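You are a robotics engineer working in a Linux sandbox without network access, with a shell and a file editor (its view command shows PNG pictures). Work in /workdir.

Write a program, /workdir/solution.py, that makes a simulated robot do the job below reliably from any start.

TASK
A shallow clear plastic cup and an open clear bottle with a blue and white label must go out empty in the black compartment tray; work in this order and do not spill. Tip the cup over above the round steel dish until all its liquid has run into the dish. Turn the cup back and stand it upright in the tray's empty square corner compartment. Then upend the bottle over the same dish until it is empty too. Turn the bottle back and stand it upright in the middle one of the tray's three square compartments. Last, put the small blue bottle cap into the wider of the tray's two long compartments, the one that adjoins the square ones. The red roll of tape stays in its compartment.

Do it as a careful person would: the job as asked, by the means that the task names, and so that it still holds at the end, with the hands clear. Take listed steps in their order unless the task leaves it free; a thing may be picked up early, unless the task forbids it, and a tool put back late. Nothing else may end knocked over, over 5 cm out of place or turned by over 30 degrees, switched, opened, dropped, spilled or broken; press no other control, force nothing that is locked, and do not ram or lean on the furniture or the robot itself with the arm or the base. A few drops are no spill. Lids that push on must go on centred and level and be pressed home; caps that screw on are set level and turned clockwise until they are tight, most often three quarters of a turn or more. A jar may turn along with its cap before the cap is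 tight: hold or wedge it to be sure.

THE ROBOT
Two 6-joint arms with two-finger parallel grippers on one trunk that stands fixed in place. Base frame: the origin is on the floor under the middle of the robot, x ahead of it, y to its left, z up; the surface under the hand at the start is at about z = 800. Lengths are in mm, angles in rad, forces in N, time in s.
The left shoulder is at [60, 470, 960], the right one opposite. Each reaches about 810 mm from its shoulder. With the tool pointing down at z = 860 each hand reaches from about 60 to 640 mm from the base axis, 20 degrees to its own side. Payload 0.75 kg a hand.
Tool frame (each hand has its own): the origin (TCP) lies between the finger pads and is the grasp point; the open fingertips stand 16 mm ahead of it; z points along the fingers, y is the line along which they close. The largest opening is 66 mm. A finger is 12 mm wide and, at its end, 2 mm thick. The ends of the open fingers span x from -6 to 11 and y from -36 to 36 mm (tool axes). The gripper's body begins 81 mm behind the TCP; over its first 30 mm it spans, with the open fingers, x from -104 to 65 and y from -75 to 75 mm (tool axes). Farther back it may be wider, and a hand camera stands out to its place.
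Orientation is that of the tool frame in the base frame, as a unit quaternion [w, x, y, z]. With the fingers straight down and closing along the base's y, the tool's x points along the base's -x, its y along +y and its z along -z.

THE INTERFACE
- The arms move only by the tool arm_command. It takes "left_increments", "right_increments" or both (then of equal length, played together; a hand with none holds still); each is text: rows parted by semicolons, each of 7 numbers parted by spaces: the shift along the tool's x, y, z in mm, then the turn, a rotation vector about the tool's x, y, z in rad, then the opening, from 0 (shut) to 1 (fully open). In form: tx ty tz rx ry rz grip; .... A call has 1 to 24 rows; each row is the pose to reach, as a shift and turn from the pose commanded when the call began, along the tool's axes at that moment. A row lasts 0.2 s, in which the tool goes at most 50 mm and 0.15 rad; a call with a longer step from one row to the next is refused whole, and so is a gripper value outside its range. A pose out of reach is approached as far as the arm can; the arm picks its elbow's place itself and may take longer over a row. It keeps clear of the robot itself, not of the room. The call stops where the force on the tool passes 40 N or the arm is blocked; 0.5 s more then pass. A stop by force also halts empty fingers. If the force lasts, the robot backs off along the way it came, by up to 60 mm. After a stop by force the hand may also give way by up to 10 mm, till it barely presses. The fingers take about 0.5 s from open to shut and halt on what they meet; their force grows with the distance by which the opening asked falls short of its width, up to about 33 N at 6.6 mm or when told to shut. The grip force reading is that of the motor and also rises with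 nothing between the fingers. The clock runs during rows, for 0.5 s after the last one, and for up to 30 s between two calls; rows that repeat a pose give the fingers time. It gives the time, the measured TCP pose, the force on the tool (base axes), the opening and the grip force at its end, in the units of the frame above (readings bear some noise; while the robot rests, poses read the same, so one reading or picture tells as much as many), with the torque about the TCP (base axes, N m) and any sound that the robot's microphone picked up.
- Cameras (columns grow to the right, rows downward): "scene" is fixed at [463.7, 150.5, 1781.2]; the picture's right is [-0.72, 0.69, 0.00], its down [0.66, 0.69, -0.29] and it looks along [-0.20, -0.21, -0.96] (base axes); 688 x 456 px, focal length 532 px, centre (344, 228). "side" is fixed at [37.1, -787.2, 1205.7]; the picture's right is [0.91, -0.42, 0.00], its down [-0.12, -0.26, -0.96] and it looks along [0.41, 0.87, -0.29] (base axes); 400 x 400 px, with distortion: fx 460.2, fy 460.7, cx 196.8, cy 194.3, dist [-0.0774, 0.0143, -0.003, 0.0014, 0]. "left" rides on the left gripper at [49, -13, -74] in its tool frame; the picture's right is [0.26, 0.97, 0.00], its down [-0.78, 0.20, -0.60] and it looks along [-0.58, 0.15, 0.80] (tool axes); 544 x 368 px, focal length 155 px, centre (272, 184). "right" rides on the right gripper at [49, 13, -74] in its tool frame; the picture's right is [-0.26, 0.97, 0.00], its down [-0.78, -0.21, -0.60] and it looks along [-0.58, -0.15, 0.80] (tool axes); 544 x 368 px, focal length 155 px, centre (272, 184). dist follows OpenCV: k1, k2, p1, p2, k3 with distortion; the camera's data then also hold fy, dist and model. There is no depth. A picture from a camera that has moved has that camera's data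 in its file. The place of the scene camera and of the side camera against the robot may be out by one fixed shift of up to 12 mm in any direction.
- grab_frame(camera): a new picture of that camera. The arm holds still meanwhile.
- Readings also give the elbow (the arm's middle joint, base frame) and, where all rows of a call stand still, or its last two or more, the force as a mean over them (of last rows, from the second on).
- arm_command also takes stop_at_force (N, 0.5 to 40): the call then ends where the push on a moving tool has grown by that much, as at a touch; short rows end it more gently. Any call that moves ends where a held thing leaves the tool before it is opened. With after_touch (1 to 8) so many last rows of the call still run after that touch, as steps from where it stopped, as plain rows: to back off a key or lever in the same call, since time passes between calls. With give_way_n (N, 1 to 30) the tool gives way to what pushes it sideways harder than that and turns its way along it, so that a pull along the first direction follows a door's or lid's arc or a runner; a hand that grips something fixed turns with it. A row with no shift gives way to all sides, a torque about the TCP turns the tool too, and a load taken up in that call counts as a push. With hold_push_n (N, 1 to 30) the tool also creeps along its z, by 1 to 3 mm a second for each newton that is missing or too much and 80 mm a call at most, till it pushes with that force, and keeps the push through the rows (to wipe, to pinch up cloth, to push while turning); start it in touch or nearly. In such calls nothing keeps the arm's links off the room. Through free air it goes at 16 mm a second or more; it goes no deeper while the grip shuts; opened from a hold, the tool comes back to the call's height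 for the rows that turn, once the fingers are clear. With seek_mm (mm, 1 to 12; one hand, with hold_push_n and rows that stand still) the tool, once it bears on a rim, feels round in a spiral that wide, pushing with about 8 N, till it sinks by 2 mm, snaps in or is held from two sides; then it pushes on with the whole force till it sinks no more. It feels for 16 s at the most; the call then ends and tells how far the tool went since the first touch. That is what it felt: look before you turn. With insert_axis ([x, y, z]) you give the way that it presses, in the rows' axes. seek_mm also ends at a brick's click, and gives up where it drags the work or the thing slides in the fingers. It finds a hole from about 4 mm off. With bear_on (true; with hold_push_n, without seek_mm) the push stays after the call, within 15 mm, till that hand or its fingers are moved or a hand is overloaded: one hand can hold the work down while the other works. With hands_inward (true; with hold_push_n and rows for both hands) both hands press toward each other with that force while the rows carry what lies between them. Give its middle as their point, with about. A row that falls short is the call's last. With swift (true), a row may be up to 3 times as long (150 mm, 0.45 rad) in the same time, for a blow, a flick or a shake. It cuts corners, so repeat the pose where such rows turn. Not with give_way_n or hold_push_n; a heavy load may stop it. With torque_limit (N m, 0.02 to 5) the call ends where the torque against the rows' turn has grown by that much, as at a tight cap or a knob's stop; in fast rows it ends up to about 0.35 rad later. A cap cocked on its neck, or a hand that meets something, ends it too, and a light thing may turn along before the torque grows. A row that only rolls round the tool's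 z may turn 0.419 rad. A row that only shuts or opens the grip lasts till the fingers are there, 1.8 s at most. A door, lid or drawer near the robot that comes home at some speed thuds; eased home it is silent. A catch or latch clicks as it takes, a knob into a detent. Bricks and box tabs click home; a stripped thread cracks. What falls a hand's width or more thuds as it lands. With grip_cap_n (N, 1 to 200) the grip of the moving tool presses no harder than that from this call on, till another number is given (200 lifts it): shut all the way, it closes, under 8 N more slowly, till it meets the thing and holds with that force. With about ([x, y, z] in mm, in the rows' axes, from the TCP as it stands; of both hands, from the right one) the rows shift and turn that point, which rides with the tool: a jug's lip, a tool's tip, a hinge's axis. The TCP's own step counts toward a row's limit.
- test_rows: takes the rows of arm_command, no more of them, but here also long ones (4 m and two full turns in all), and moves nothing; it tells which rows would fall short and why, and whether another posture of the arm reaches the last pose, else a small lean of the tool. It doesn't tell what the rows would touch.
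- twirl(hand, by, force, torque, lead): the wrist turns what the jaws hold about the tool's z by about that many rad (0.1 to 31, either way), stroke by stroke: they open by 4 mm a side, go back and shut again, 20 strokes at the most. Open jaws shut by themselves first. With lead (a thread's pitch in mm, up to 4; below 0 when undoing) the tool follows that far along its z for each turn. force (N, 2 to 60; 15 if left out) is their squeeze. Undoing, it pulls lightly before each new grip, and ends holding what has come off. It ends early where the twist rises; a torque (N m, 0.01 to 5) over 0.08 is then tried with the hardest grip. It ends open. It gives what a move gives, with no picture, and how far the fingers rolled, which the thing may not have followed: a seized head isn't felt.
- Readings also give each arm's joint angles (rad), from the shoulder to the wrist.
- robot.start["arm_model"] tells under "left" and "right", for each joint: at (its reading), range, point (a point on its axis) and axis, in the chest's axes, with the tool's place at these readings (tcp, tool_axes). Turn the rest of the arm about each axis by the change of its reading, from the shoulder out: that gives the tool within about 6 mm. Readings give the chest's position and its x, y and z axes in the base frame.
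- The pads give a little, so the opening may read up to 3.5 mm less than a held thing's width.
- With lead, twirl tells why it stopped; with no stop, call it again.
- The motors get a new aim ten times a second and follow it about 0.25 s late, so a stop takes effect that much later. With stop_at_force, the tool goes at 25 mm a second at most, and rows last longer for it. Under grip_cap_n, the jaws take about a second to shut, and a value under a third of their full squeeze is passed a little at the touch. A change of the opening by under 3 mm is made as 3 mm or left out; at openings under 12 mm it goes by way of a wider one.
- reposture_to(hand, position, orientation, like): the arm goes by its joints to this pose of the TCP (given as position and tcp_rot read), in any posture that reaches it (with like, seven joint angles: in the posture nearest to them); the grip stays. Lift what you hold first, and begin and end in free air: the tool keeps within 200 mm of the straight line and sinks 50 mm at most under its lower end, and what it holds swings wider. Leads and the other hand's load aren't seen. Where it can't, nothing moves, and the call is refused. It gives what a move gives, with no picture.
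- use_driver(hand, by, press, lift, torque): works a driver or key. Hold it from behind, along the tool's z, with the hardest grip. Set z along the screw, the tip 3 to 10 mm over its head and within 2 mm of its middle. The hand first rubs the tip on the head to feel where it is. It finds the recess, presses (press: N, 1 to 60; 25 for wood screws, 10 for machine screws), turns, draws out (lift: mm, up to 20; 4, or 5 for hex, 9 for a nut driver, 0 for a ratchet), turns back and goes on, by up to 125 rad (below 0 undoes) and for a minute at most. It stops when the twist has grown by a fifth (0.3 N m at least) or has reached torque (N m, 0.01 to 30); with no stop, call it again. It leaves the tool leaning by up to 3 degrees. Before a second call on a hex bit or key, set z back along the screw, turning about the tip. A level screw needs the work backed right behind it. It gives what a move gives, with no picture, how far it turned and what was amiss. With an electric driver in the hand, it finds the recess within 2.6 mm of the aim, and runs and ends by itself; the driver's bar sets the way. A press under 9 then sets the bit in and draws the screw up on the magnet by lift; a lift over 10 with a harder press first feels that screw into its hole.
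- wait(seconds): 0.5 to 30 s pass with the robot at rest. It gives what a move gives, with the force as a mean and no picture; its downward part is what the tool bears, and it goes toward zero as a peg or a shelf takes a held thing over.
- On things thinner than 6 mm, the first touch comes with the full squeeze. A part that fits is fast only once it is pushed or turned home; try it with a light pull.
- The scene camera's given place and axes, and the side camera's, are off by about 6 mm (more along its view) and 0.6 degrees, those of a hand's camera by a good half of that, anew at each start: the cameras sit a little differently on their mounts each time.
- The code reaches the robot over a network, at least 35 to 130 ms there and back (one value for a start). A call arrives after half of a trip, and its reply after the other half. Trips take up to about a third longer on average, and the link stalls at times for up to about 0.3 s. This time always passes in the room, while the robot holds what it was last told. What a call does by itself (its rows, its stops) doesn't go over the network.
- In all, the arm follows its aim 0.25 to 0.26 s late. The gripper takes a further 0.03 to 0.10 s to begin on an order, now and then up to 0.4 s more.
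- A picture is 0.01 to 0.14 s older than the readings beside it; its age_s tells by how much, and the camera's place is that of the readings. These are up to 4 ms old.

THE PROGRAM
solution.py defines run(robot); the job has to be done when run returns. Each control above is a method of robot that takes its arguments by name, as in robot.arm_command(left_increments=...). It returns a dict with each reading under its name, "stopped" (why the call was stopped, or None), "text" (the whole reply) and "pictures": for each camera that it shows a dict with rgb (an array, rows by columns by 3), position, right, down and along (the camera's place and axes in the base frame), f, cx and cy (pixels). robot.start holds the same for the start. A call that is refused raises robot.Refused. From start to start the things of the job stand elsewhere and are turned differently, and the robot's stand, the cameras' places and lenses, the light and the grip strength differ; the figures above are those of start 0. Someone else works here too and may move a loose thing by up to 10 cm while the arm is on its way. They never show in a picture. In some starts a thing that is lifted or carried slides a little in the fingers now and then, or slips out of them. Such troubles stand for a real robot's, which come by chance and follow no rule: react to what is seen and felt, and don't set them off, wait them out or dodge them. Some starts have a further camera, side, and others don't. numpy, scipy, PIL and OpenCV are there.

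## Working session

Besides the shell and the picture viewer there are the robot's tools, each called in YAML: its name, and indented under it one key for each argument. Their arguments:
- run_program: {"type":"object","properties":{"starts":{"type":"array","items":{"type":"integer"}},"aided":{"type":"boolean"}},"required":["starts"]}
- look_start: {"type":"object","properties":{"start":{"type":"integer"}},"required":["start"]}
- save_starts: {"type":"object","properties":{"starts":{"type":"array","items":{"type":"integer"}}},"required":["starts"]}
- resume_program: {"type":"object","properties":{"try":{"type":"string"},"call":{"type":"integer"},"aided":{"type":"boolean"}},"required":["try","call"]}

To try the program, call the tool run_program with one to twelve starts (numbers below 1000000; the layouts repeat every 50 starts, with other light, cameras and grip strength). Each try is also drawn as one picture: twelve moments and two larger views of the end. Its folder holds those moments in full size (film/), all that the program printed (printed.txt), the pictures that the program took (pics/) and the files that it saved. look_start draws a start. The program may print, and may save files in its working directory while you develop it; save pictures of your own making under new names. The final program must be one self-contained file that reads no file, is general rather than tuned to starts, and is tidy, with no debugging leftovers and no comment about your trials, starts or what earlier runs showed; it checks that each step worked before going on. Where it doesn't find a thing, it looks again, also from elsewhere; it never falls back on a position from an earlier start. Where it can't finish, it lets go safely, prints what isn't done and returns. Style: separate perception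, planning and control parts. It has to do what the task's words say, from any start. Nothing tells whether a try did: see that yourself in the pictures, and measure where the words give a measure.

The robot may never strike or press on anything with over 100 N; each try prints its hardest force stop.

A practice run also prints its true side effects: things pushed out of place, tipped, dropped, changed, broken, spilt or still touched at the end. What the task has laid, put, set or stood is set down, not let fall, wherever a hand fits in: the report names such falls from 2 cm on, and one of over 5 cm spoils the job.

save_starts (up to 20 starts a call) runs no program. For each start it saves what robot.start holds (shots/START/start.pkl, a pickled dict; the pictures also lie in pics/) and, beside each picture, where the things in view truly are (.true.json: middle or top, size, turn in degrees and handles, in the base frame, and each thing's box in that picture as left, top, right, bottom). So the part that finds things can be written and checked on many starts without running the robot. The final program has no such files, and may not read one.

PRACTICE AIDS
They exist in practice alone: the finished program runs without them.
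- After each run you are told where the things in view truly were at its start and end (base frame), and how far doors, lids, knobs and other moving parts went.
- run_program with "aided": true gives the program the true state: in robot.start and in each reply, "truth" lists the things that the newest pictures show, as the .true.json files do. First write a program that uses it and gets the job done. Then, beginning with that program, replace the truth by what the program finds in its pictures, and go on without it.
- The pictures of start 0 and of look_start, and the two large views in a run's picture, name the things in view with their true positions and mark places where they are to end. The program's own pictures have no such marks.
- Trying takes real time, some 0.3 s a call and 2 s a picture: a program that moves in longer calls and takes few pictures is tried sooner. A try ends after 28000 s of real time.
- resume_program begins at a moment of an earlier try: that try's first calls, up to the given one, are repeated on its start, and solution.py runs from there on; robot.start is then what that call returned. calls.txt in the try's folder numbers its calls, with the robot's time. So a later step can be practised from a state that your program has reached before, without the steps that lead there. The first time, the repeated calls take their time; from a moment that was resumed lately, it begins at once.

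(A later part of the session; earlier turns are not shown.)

View /workdir/dev/m1.png

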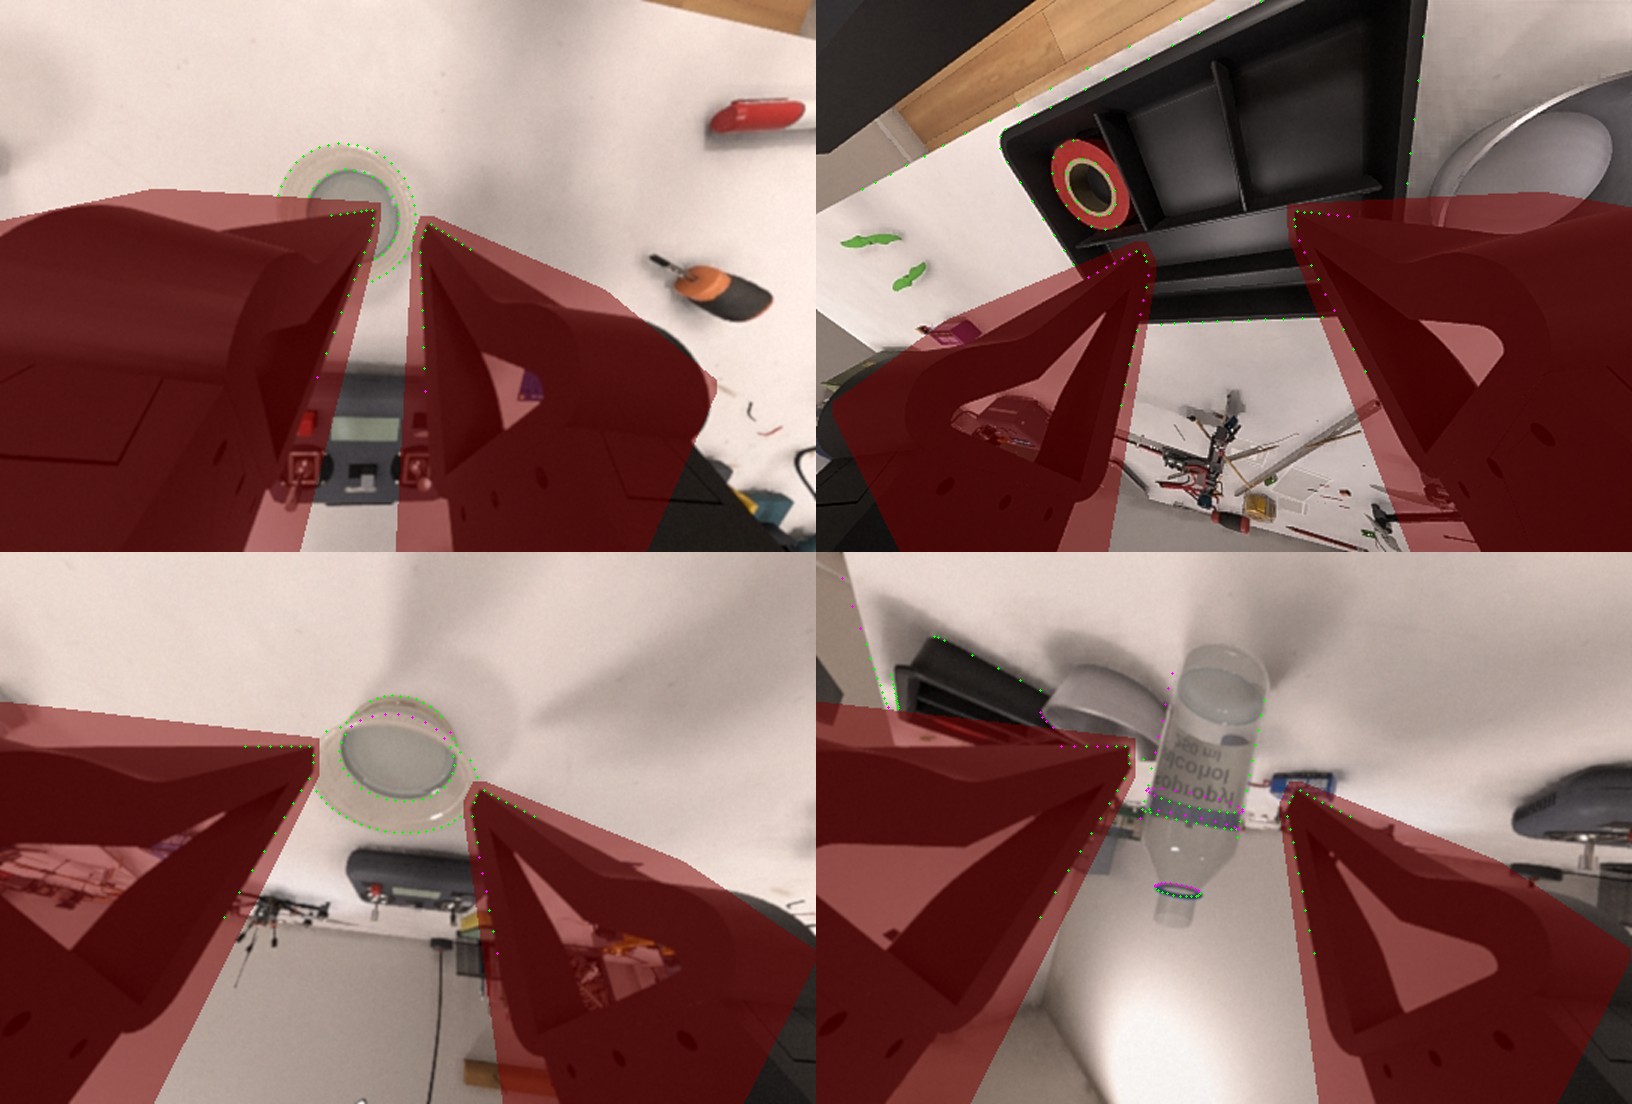

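```bash
cd /workdir; ls; ls src dev runs; cat src/p1_kin.py
```

```text
dev
pics
runs
shots
solution.py
src
start0
dev:
a1.py
a2.py
a3.py
a4.py
a5.py
a6.py
a7.py
a8.py
crop.py
e1.py
e2.py
e3.py
fit0.py
lib0.py
m1.png
m2.png
m3.png
mont.py
off.py
pics.py
poses1.pkl
poses2.pkl
tab.py

runs:
003_start0
004_start0
004_start4
004_start6
005_start6

src:
p1_kin.py
p2_shapes.py
p3_percept.py
"""Empty a cup and a bottle into the steel dish, stand both in the parts tray, and add the cap.

Parts: geometry and kinematics, perception, planning, control, the job.
Lengths are in mm, angles in rad. Poses are 4 x 4 matrices; most functions also take stacks of them.
"""
import itertools
from collections import namedtuple

import cv2
import numpy as np
from scipy.spatial.transform import Rotation

# ======================================================================================
# Geometry and kinematics
# ======================================================================================

X, Y, Z = np.eye(3)


def unit(v):
    return v / np.maximum(np.linalg.norm(v, axis=-1, keepdims=True), 1e-9)


def turn(vector):
    """Rotation matrices of rotation vectors."""
    v = np.asarray(vector, float)
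    angle = np.linalg.norm(v, axis=-1)[..., None, None]
    x, y, z = np.moveaxis(unit(v), -1, 0)
    cross = np.stack([0 * x, -z, y, z, 0 * x, -x, -y, x, 0 * x], -1).reshape(v.shape[:-1] + (3, 3))
    return np.eye(3) + np.sin(angle) * cross + (1 - np.cos(angle)) * cross @ cross


def about(axis, angle):
    return turn(np.asarray(angle, float)[..., None] * axis)


def turn_vector(rotation):
    return Rotation.from_matrix(rotation).as_rotvec()


def pose(position=(0, 0, 0), rotation=np.eye(3)):
    position = np.asarray(position, float)
    result = np.zeros(np.broadcast_shapes(position.shape[:-1], rotation.shape[:-2]) + (4, 4))
    result[..., :3, :3], result[..., :3, 3], result[..., 3, 3] = rotation, position, 1
    return result


def inverse(frame):
    rotation = np.swapaxes(frame[..., :3, :3], -1, -2)
    return pose(-(rotation @ frame[..., :3, 3:])[..., 0], rotation)


def nudge(six):
    """The pose of a shift and a rotation vector."""
    return pose(six[..., :3], turn(six[..., 3:]))


def apply(frame, points):
    """Points (n x 3) of a frame in its parent's axes."""
    return points @ np.swapaxes(frame[..., :3, :3], -1, -2) + frame[..., None, :3, 3]


def shifted(frame, shift):
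    return pose(frame[..., :3, 3] + shift, frame[..., :3, :3])


def blend(a, b, shares):
    """Poses on the straight way from a to b."""
    shares = np.asarray(shares, float)[:, None]
    swing = turn_vector(b[:3, :3] @ a[:3, :3].T)
    return pose(a[:3, 3] + shares * (b[:3, 3] - a[:3, 3]), turn(shares * swing) @ a[:3, :3])


def apart(a, b):
    """Distance and angle between poses."""
    trace = np.sum(a[..., :3, :3] * b[..., :3, :3], axis=(-1, -2))
    return (np.linalg.norm(a[..., :3, 3] - b[..., :3, 3], axis=-1),
            np.arccos(np.clip((trace - 1) / 2, -1, 1)))


def flat(angle):
    """Level unit vectors at these headings."""
    angle = np.asarray(angle, float)
    return np.stack([np.cos(angle), np.sin(angle), 0 * angle], -1)


def tilt(frame):
    return np.arccos(np.clip(frame[..., 2, 2], -1, 1))


HANDS = ("left", "right")
SHOULDER = {"left": np.array([60.0, 470, 960]), "right": np.array([60.0, -470, 960])}
MIRROR = {"left": -1, "right": 1}
UPPER_ARM, FOREARM, WRIST_TO_TCP = np.array([60.0, 0, 300]), 300.0, 199.7
LEVEL_TOOL = np.array([[0.0, 0, 1], [0, 1, 0], [-1, 0, 0]])
FULL_GAP = 66.0
BENCH_Z = 800.0
# The elbow stays bent: on a stretched arm the joints' friction reads as a force that stops the move.
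JOINT_LOW = np.array([-0.9, -1.6, 0.8, -2.9, -1.72, -2.92])
JOINT_HIGH = np.array([1.9, 1.15, 2.85, 2.9, 2.08, 2.92])


def tool_axes(heading, pitch, roll=0.0):
    """Tool orientation: fingers along the heading, dipped by pitch; with no roll the camera is underneath."""
    return about(Z, heading) @ about(Y, pitch) @ about(X, roll) @ LEVEL_TOOL


def heading_to(hand, point):
    way = np.asarray(point)[..., :2] - SHOULDER[hand][:2]
    return np.arctan2(way[..., 1], way[..., 0])


def arm_frames(hand, joints):
    """Frames of the upper arm, the forearm and the tool."""
    q, side = np.moveaxis(np.asarray(joints, float), -1, 0), MIRROR[hand]
    upper = about(Z, side * q[0]) @ about(Y, q[1])
    fore = upper @ about(Y, q[2] - np.pi / 2)
    wrist = fore @ about(X, side * q[3]) @ about(Y, q[4]) @ about(X, side * q[5])
    elbow = SHOULDER[hand] + upper @ UPPER_ARM
    tcp = elbow + FOREARM * fore[..., 0] + WRIST_TO_TCP * wrist[..., 0]
    return pose(SHOULDER[hand], upper), pose(elbow, fore), pose(tcp, wrist @ LEVEL_TOOL)


def forward(hand, joints):
    return arm_frames(hand, joints)[2]


def solve(hand, tool, near=np.zeros(6)):
    """Joint angles of tool poses, with the wrist posture nearest to `near`; NaN out of reach."""
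    side, upper, offset = MIRROR[hand], np.linalg.norm(UPPER_ARM), np.arctan2(UPPER_ARM[0], UPPER_ARM[2])
    way = tool[..., :3, 3] - WRIST_TO_TCP * tool[..., :3, 2] - SHOULDER[hand]
    heading, out = np.arctan2(way[..., 1], way[..., 0]), np.hypot(way[..., 0], way[..., 1])
    cosine = (out ** 2 + way[..., 2] ** 2 - upper ** 2 - FOREARM ** 2) / (2 * upper * FOREARM)
    bend = np.arccos(np.where(np.abs(cosine) <= 1, cosine, np.nan))
    lean = np.arctan2(out, way[..., 2]) - np.arctan2(FOREARM * np.sin(bend), upper + FOREARM * np.cos(bend))
    fore = about(Z, heading) @ about(Y, lean + bend - np.pi / 2)
    m = np.swapaxes(fore, -1, -2) @ tool[..., :3, :3] @ LEVEL_TOOL.T
    postures = [np.stack([side * heading, lean - offset, bend + offset,
                          side * np.arctan2(flip * m[..., 1, 0], -flip * m[..., 2, 0]),
                          flip * np.arccos(np.clip(m[..., 0, 0], -1, 1)),
                          side * np.arctan2(flip * m[..., 0, 1], flip * m[..., 0, 2])], -1) for flip in (1, -1)]
    first, second = (np.abs(q - near)[..., 3] + np.abs(q - near)[..., 4] for q in postures)
    return np.where((first <= second)[..., None], *postures)


def in_range(joints, slack=0.0):
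    return np.all((joints >= JOINT_LOW - slack) & (joints <= JOINT_HIGH + slack), axis=-1)


def joint_loads(hand, joints):
    """Torques (N m) that the arm's own weight puts on its joints."""
    def heights(q):
        upper, fore, tool = arm_frames(hand, q)
        return (0.8 * apply(upper, 0.7 * UPPER_ARM[None]) + 0.73 * apply(fore, 0.6 * FOREARM * X[None])
                + 0.72 * apply(tool, np.array([[-15.0, 0, -110]])))[..., 0, 2]
    return -9.81e-3 * (heights(joints + 1e-4 * np.eye(6)) - heights(joints)) / 1e-4


def balls_along(start, end, radius, count):
    return np.c_[np.linspace(start, end, count), np.broadcast_to(radius, count)]


# The robot's shape as balls (x, y, z, radius) in the frames of its links.
UPPER_ARM_BALLS = np.r_[balls_along((0, 0, 0), (0, 0, 290), 42, 7), [[60, 0, 300, 50]]]
FOREARM_BALLS = balls_along((40, 0, 0), (300, 0, 0), 38, 8)
GRIPPER_BALLS = np.concatenate([
    balls_along((0, 0, -190), (0, 0, -125), 42, 3),
    *(balls_along((x, -58, -93), (x, 58, -93), 19, 6) for x in (-18, 10)),
    balls_along((-45, 0, -110), (-60, 0, -115), 20, 2),
    *(balls_along((x, -10, z), (x, 10, z), 16, 2) for x, z in ((-76, -108), (-96, -120))),
    [[53, 13, -79, 15], [53, -13, -79, 15], [36, 0, -88, 15]]])
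FINGER_BALLS = np.array([[4, 1, 12, 5], [2, 4, 2, 7], [0, 8, -10, 10], [-1, 12, -25, 14],
                         [-2, 17, -43, 19], [-4, 18, -63, 21]], float)


def moved_balls(frame, balls):
    centres = apply(frame, balls[:, :3])
    return np.concatenate([centres, np.broadcast_to(balls[:, 3:], centres.shape[:-1] + (1,))], -1)


def finger_balls(gap):
    return np.concatenate([(FINGER_BALLS + [0, gap / 2, 0, 0]) * [1, side, 1, 1] for side in (1, -1)])


def arm_balls(hand, joints):
    """Balls of the arm and the gripper's body, without the fingers."""
    links = zip(arm_frames(hand, joints), (UPPER_ARM_BALLS, FOREARM_BALLS, GRIPPER_BALLS))
    return np.concatenate([moved_balls(frame, balls) for frame, balls in links], -2)
```

```bash
cd /workdir; cat src/p2_shapes.py src/p3_percept.py
```

```text
# ======================================================================================
# Perception: the things' shapes and the edges that they show
# ======================================================================================

# Each thing's frame lies in the middle of its foot, z up. Profiles are (radius, height) pairs.
CUP = np.array([[28.0, 0], [35.5, 27], [39.5, 33]])
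BOTTLE = np.array([[28.0, 3], [28, 105], [12, 130], [12, 148]])
BOTTLE_RING = np.array([13.0, 132])
BOTTLE_BAND = np.array([80.0, 91])
DISH = np.array([[38.0, 0], [44.3, 36]])
CAP = np.array([[14.0, 0], [14, 16]])
TAPE = np.array([[31.0, 0], [31, 19]])
TAPE_HOLE = np.array([20.0])
# The tray's y runs along its long side, its x from the square compartments to the long ones.
TRAY = np.array([85.0, 120, 16])                      # half width, half length, corner radius
TRAY_WALL = np.array([[0.0, 35], [0, 30.5], [11, 0]])  # (inset, height)
TRAY_FLOOR, SQUARES_X, SQUARE_PITCH, LONG_X = 4.0, -38.0, 74.0, 21.0
# Corners of a finger's outline in the tool frame, y from its pad: outer edge, tip, tip, inner edge.
FINGER = np.array([[17.2, 20.2, -25], [8.65, 0.65, 17.9], [-1.0, 0.2, 16.4], [-22.5, 6.0, -45]])

LIGHT, BLUE, RED = range(3)
# A cue says how an edge looks: in which channel its inside differs from its outside, and by about how much.
Cue = namedtuple("Cue", "channel contrast ridge")
DARK, STEEL, CLEAR, BRIGHT = (Cue(LIGHT, c, False) for c in (-0.3, -0.12, -0.06, 0.25))
CAP_BLUE, BAND_BLUE, RING_BLUE = Cue(BLUE, 0.25, False), Cue(BLUE, 0.07, False), Cue(BLUE, 0.1, True)
TAPE_RED, CUP_TINT, LIQUID = Cue(RED, 0.2, False), Cue(BLUE, -0.025, False), Cue(RED, -0.035, False)

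# Points of an edge, with the way along it and the way out of the thing.
Edge = namedtuple("Edge", "points along outward cue")


def part(edge, keep):
    return Edge(edge.points[keep], edge.along[keep], edge.outward[keep], edge.cue)


def ring(radius, height, cue, count=24):
    outward = flat((np.arange(count) + 0.5) * 2 * np.pi / count)
    return Edge(radius * outward + height * Z, np.cross(Z, outward), outward, cue)


def silhouette(levels, eye):
    """Of the level outlines of a convex thing, the parts that lie outermost as seen from the eye."""
    ways = np.array([level.points for level in levels]) - eye
    out, down = np.sum(ways * levels[0].outward, -1), -ways[..., 2]
    outermost = np.arctan2(out, np.where(down[:, :1].sum() > 0, down, -down)).argmax(0)
    return [part(level, outermost == k) for k, level in enumerate(levels)]


def flanks(low, high, eye, cue, count):
    """The two side lines of a cone's silhouette."""
    slope, distance = (high[0] - low[0]) / (high[1] - low[1]), np.hypot(eye[0], eye[1])
    cosine = (low[0] + slope * (eye[2] - low[1])) / max(distance, 1e-6)
    edges = []
    for side in (1, -1) if abs(cosine) < 0.9 else ():
        outward = flat(np.arctan2(eye[1], eye[0]) + side * np.arccos(cosine))
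        ends = [r * outward + z * Z for r, z in (low, high)]
        points = np.linspace(*ends, count + 2)[1:-1]
        edges.append(Edge(points, 0 * points + unit(ends[1] - ends[0]), 0 * points + outward, cue))
    return edges


def tray_edges(eye):
    half_x, half_y, radius = TRAY
    corners = np.array([[1, 1, 0], [-1, 1, 0], [-1, -1, 0], [1, -1, 0]]) * [half_x - radius, half_y - radius, 0]
    centres, headings = [], []
    for k, count in enumerate((11, 16, 11, 16)):
        centres += [corners[k]] * 2 + list(np.linspace(corners[k], corners[(k + 1) % 4], count))
        headings += [k + 1 / 3, k + 2 / 3] + [k + 1] * count
    outward = flat(np.array(headings) * np.pi / 2)
    return silhouette([Edge(np.array(centres) + (radius - inset) * outward + z * Z, np.cross(Z, outward),
                            outward, DARK) for inset, z in TRAY_WALL], eye)


def tape_edges(eye):
    hole = ring(TAPE_HOLE[0], TAPE[1, 1], TAPE_RED, 12)
    return [silhouette([ring(*level, TAPE_RED, 16) for level in TAPE], eye)[1], hole._replace(outward=-hole.outward)]


def dish_edges(eye):
    return silhouette([ring(*level, STEEL, 32) for level in DISH], eye)[1:]


def cap_edges(eye):
    return silhouette([ring(*level, CAP_BLUE, 16) for level in CAP], eye)


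def cup_edges(eye):
    return (silhouette([ring(*level, CUP_TINT, 48) for level in CUP[::2]], eye)
            + flanks(CUP[0], CUP[1], eye, CUP_TINT, 4))


def cup_liquid_edges(eye):
    return [ring(CUP_POOL[0], 0, LIQUID, 32)]


CUP_POOL = np.array([29.5, 9])


def bottle_edges(eye):
    low, high = (ring(BOTTLE[0, 0], z, BAND_BLUE, 24) for z in BOTTLE_BAND)
    edges = [ring(*BOTTLE_RING, RING_BLUE, 24), *flanks(BOTTLE[0], BOTTLE[1], eye, CLEAR, 10)]
    if abs(eye[2] - BOTTLE_BAND[0]) < 2 * np.hypot(eye[0], eye[1]):
        edges += [low._replace(outward=0 * low.points - Z), high._replace(outward=0 * low.points + Z)]
    return edges


def bench_edges(eye):
    points = np.linspace(-400 * Y, 400 * Y, 24)
    return [Edge(points, 0 * points + Y, 0 * points - X, BRIGHT)] if eye[0] > -10 else []


def finger_corners(gap):
    return [(FINGER + gap / 2 * Y) * [1, side, 1] for side in (1, -1)]


def finger_edges(gap):
    edges = []
    for side, corners in zip((1, -1), finger_corners(gap)):
        for k, shares, outward in ((0, np.linspace(0.45, 0.95, 7), X), (1, np.array([0.35, 0.65]), -side * Y),
                                   (2, np.linspace(0.06, 0.85, 9), -side * Y)):
            points = corners[k] + shares[:, None] * (corners[k + 1] - corners[k])
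            edges.append(Edge(points, 0 * points + unit(corners[k + 1] - corners[k]), 0 * points + outward, DARK))
    return edges


EDGES = {"tray": tray_edges, "tape": tape_edges, "dish": dish_edges, "cap": cap_edges, "cup": cup_edges,
         "liquid": cup_liquid_edges, "bottle": bottle_edges, "front": bench_edges}
PROFILES = {"cup": CUP, "bottle": BOTTLE, "dish": DISH, "cap": CAP}


# ======================================================================================
# Perception: pictures, and the estimate of where everything truly is
# ======================================================================================

def camera_pose(data):
    left, _, right = np.linalg.svd(np.c_[data["right"], data["down"], data["along"]])
    return pose(data["position"], left @ right)


class Picture:
    """A picture, split into brightness, blueness and redness relative to the bench's white."""

    def __init__(self, camera, data):
        self.camera, self.focal = camera, data["f"]
        self.centre = np.array([data["cx"], data["cy"]]) - 0.5
        rgb = data["rgb"].astype(np.float32)
        grey = rgb.mean(2)
        pale = (grey >= np.percentile(grey, 70)) & (np.ptp(rgb, axis=2) < 0.3 * grey + 10)
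        r, g, b = np.moveaxis(rgb / np.maximum(np.median(rgb[pale], 0) if pale.any() else 200, 60), 2, 0)
        self.channels = np.float32([(r + g + b) / 3, b - (r + g) / 2, r - (g + b) / 2])
        self.size = np.array(grey.shape[::-1])
        self.blurred = {}

    def pixels(self, points):
        """Pixels of points in the camera's frame."""
        return points[..., :2] / np.maximum(points[..., 2:], 1.0) * self.focal + self.centre

    def holds(self, pixels, margin=4):
        return np.all((pixels > margin) & (pixels < self.size - 1 - margin), -1)

    def sample(self, channel, pixels, blur):
        if (channel, blur) not in self.blurred:
            self.blurred[channel, blur] = cv2.GaussianBlur(self.channels[channel], (0, 0), blur)
        places = np.clip(pixels, -10, 5000).astype(np.float32).reshape(-1, 2)
        padded = np.r_[places, np.zeros((-len(places) % 1024, 2), np.float32)].reshape(-1, 1024, 2)
        values = cv2.remap(self.blurred[channel, blur], padded, None, cv2.INTER_LINEAR,
                           borderMode=cv2.BORDER_REPLICATE)
        return values.ravel()[:len(places)].reshape(pixels.shape[:-1])

    def strength(self, cue, pixels, normals, scale, blur=0.7):
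        """How well edges show at these pixels; about 1 where they do. `scale` is in pixels a mm."""
        reach = np.maximum(1.8 + blur, 3.0 * scale)[..., None] if cue.ridge else 0.5 + blur
        inner, outer = (self.sample(cue.channel, pixels + side * reach * normals, blur) for side in (-1, 1))
        if cue.ridge:
            return (self.sample(cue.channel, pixels, blur) - np.maximum(inner, outer)) / cue.contrast
        return (inner - outer) / cue.contrast

    def trace(self, edge, frame):
        """Pixels, outward normals and scales of an edge whose thing has this pose in the camera's frame."""
        points = apply(frame, edge.points)
        pixels = self.pixels(points)
        along = unit(self.pixels(apply(frame, edge.points + 0.2 * edge.along)) - pixels)
        normals = along[..., ::-1] * [1, -1]
        outward = np.sum((self.pixels(apply(frame, edge.points + 0.2 * edge.outward)) - pixels) * normals, -1)
        scales = self.focal / np.maximum(points[..., 2], 1.0)
        return pixels, normals * np.sign(outward)[..., None], scales


class Estimate:
    """A Kalman estimate of small corrections, six to a frame, in a tree of frames.

    The frames are the hands (whose corrections are joint offsets), the cameras and the things.
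    """

    OFFSET_SPREAD = np.radians([0.5, 0.5, 0.5, 1.5, 1.5, 3.5])
    PLAY_SPREAD = np.array([1.5, 1.5, 1.5, 3, 3, 3]) * 1e-3

    def __init__(self, start):
        self.slots, self.parents, self.bases = {}, {}, {}
        self.mean, self.covariance = np.zeros(0), np.zeros((0, 0))
        self.joints, self.gaps, self.last_joints = {}, {}, {}
        self.note(start)
        self.attach("bench", None, pose(BENCH_Z * Z), [0, 0, 1.5, 0, 0, 0])
        self.attach("scene camera", None, camera_pose(start["pictures"]["scene"]), [8, 8, 9] + [0.007] * 3)
        for hand in HANDS:
            self.reset(hand, self.OFFSET_SPREAD)
            self.reset(hand + " play", self.PLAY_SPREAD)
            self.last_joints[hand] = self.joints[hand]
            mount = inverse(forward(hand, self.joints[hand])) @ camera_pose(start["pictures"][hand])
            self.attach(hand + " camera", hand, mount, [3, 3, 3] + [0.004] * 3)

    def note(self, readings):
        for hand in HANDS:
            self.joints[hand] = np.delete(np.array(readings[hand + "_joint angles"], float), 2)
            self.gaps[hand] = max(readings[hand + "_finger_gap"], 0.0)

    def reset(self, name, spread):
        if name not in self.slots:
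            self.slots[name] = len(self.mean) + np.arange(6)
            self.mean, self.covariance = np.pad(self.mean, (0, 6)), np.pad(self.covariance, (0, 6))
        slot = self.slots[name]
        self.mean[slot], self.covariance[slot], self.covariance[:, slot] = 0, 0, 0
        self.loosen(name, spread)

    def loosen(self, name, spread):
        self.covariance[self.slots[name], self.slots[name]] += np.square(spread) + 1e-12

    def attach(self, name, parent, base, spread):
        """From now on the frame rides on this parent, at about this pose in the parent's frame."""
        self.parents[name], self.bases[name] = parent, base
        self.reset(name, spread)

    def age_play(self):
        """The share of the hands' errors that isn't constant fades as the arms move."""
        for hand in HANDS:
            keep = 0.97 * np.exp(-np.abs(self.joints[hand] - self.last_joints[hand]).sum())
            slot = self.slots[hand + " play"]
            self.mean[slot] *= keep
            self.covariance[slot] *= keep
            self.covariance[:, slot] *= keep
            self.loosen(hand + " play", self.PLAY_SPREAD * np.sqrt(1 - keep ** 2))
            self.last_joints[hand] = self.joints[hand]

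    def offsets(self, hand, means=None):
        means = self.mean if means is None else means
        return means[..., self.slots[hand]] + means[..., self.slots[hand + " play"]]

    def true_joints(self, hand):
        return self.joints[hand] + self.offsets(hand)

    def frame(self, name, means=None):
        """The pose of a frame in the base frame; one for each of the given means."""
        means = self.mean if means is None else means
        if name is None:
            return np.eye(4)
        if name in HANDS:
            return forward(name, self.joints[name] + self.offsets(name, means))
        return self.frame(self.parents[name], means) @ self.bases[name] @ nudge(means[..., self.slots[name]])

    def relative(self, name, other):
        """The pose of one frame in another."""
        return inverse(self.frame(other)) @ self.frame(name)

    def spread(self, name, other):
        """The standard error of one frame's position in another."""
        means = self.mean + np.linalg.cholesky(self.covariance).T
        places = (inverse(self.frame(other, means)) @ self.frame(name, means))[:, :3, 3]
        return np.linalg.norm(places - self.relative(name, other)[:3, 3])


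Track = namedtuple("Track", "name edge")
Match = namedtuple("Match", "mean covariance score shares counts")


class Matcher:
    """Fits the edges that the estimate expects in a picture to those that it shows."""

    def __init__(self, estimate, picture, names):
        self.estimate, self.picture, self.camera = estimate, picture, picture.camera + " camera"
        self.hidden = self.finger_mask()
        self.tracks = [Track(name, edge) for name in names for edge in self.visible_edges(name)]

    def finger_mask(self):
        mask = np.zeros(self.picture.size[::-1], np.uint8)
        hand = self.picture.camera
        if hand in HANDS:
            view = self.estimate.relative(hand, self.camera)
            for side, corners in zip((1, -1), finger_corners(self.estimate.gaps[hand])):
                root = corners[0] * [0, 1, 0] + np.array([[21, 14, -30], [21, 20, -50], [-20, 20, -72], [-25, -20, -72]]) * [1, side, 1]
                outline = self.picture.pixels(apply(view, np.r_[corners, root]))
                cv2.fillConvexPoly(mask, cv2.convexHull(np.int32(np.clip(outline, -3000, 3000))), 1)
        return cv2.dilate(mask, np.ones((9, 9), np.uint8)) > 0

    def blockers(self, name):
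        """Balls that may hide the thing: the arms, and the opaque or busy things."""
        estimate = self.estimate
        balls = [np.zeros((0, 4))]
        for hand in HANDS:
            if hand != self.picture.camera:
                balls += [arm_balls(hand, estimate.true_joints(hand)),
                          moved_balls(estimate.frame(hand), finger_balls(estimate.gaps[hand]))]
        for other, shape in (("bottle", balls_along(25 * Z, 90 * Z, 28, 4)),
                             ("dish", np.c_[25 * flat(np.arange(6) * np.pi / 3) + 18 * Z, np.full(6, 18)])):
            if other != name and other in estimate.bases:
                balls.append(moved_balls(estimate.frame(other), shape))
        return np.concatenate(balls)

    def unhidden(self, name, points):
        """Which of these points (base frame) the camera can see."""
        camera = self.estimate.frame(self.camera)
        local = apply(inverse(camera), points)
        pixels = self.picture.pixels(local)
        seen = self.picture.holds(pixels) & (local[..., 2] > 15)
        if name == self.picture.camera:
            return seen
        column, row = np.moveaxis(np.clip(pixels, 0, self.picture.size - 1).astype(int), -1, 0)
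        seen &= ~self.hidden[row, column]
        rays = points - camera[:3, 3]
        length = np.linalg.norm(rays, axis=-1)
        for ball in self.blockers(name):
            centre = ball[:3] - camera[:3, 3]
            depth = rays @ centre / length
            seen &= (depth < 0) | (depth > length) | (centre @ centre - depth ** 2 > (ball[3] + 2) ** 2)
        return seen

    def visible_edges(self, name):
        frame = self.estimate.frame(name)
        eye = self.estimate.relative(self.camera, name)[:3, 3]
        if name not in HANDS and np.linalg.norm(eye) > 900 and self.picture.camera in HANDS:
            return []
        edges = finger_edges(self.estimate.gaps[name]) if name in HANDS else EDGES[name](eye)
        if not edges:
            return []
        seen = self.unhidden(name, apply(frame, np.concatenate([edge.points for edge in edges])))
        keeps = np.split(seen, np.cumsum([len(edge.points) for edge in edges])[:-1])
        return [part(edge, keep) for edge, keep in zip(edges, keeps) if keep.any()]

    def views(self, means):
        """Each tracked thing's pose in the camera's frame."""
        camera = inverse(self.estimate.frame(self.camera, means))
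        return {name: camera @ self.estimate.frame(name, means) for name in {track.name for track in self.tracks}}

    def scores(self, means, blur):
        """How much of the expected edges shows under each of these means."""
        views, total = self.views(means), 0
        for name, edge in self.tracks:
            pixels, normals, scales = self.picture.trace(edge, views[name])
            total = total + np.clip(self.picture.strength(edge.cue, pixels, normals, scales, blur), 0, 1).sum(-1)
        return total

    def search(self, edge, pixels, normals, scales, windows):
        """For each point, how far along its normal the edge shows best, and whether it does show."""
        limit = np.ceil(windows.max()) + 1
        steps = np.arange(-limit, limit + 0.25, 0.5)
        places = (pixels[:, None, None] + normals[:, None, None] * steps[:, None, None]
                  + (normals[:, ::-1] * [1, -1])[:, None, None] * np.array([-1.2, 0, 1.2])[:, None])
        strength = self.picture.strength(edge.cue, places, normals[:, None, None], scales[:, None, None]).mean(-1)
        before, here, after = strength[:, :-2], strength[:, 1:-1], strength[:, 2:]
        near = steps[1:-1] / windows[:, None]
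        merit = np.where((here >= before) & (here > after) & (here > 0.35) & (np.abs(near) <= 1),
                         np.tanh(here / 1.5) * np.exp(-0.5 * near ** 2), 0)
        rows, best = np.arange(len(pixels)), merit.argmax(1)
        before, here, after = before[rows, best], here[rows, best], after[rows, best]
        fine = 0.25 * (before - after) / np.minimum(before - 2 * here + after, -1e-6)
        return steps[1:-1][best] + np.clip(fine, -0.5, 0.5), merit[rows, best] > 0

    def refine(self, mean, windows):
        """An iterated, robust Kalman update that begins at this mean and narrows its search."""
        prior, root = self.estimate.mean, np.linalg.cholesky(self.estimate.covariance)
        names = np.concatenate([[name] * len(edge.points) for name, edge in self.tracks])
        state = np.linalg.solve(root, mean - prior)
        for window in windows:
            views = self.views(prior + root @ state + np.r_[np.zeros((1, len(prior))), 1e-3 * root.T])
            slopes, misses, found, noise = [], [], [], []
            for name, edge in self.tracks:
                pixels, normals, scales = self.picture.trace(edge, views[name][0])
                moved = self.picture.pixels(apply(views[name][1:], edge.points)) - pixels
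                slopes.append(np.sum(moved * normals, -1).T / 1e-3)
                noise.append(np.hypot(0.5, 0.4 * scales))
                miss, shows = self.search(edge, pixels, normals, scales, np.maximum(window, 3 * noise[-1]))
                misses.append(miss)
                found.append(shows)
            slopes, misses, found, noise = map(np.concatenate, (slopes, misses, found, noise))
            aims, width = misses + slopes @ state, np.maximum(noise, window / 4)
            for _ in range(4):
                weights = found / (width ** 2 + (aims - slopes @ state) ** 2)
                information = np.eye(len(state)) + slopes.T @ (slopes * weights[:, None])
                state = np.linalg.solve(information, slopes.T @ (weights * aims))
        fits = found & (np.abs(aims - slopes @ state) < 1.6 * noise)
        covariance = root @ np.linalg.solve(information, root.T)
        return Match(prior + root @ state, (covariance + covariance.T) / 2, fits.sum() - 0.7 * state @ state,
                     {name: fits[names == name].mean() for name in set(names)},
                     {name: int(np.sum(names == name)) for name in set(names)})

    def match(self):
        """The best fit, from the estimate itself and from the likeliest of many guesses around it."""
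        if not self.tracks:
            return Match(self.estimate.mean, self.estimate.covariance, 0, {}, {})
        draws = np.random.default_rng(0).normal(size=(1500, len(self.estimate.mean)))
        guesses = self.estimate.mean + draws @ np.linalg.cholesky(self.estimate.covariance).T
        views = self.views(guesses[:50])
        doubt = max(self.picture.pixels(apply(views[name], edge.points)).std(0).mean() for name, edge in self.tracks)
        starts = [self.estimate.mean]
        if doubt > 2:
            starts += list(guesses[np.argsort(-self.scores(guesses, 2.5))[:5]])
        windows = (10, 7, 5, 3, 2, 2) if doubt > 2 else (4, 3, 2, 2)
        return max((self.refine(start, windows) for start in starts), key=lambda match: match.score)
```

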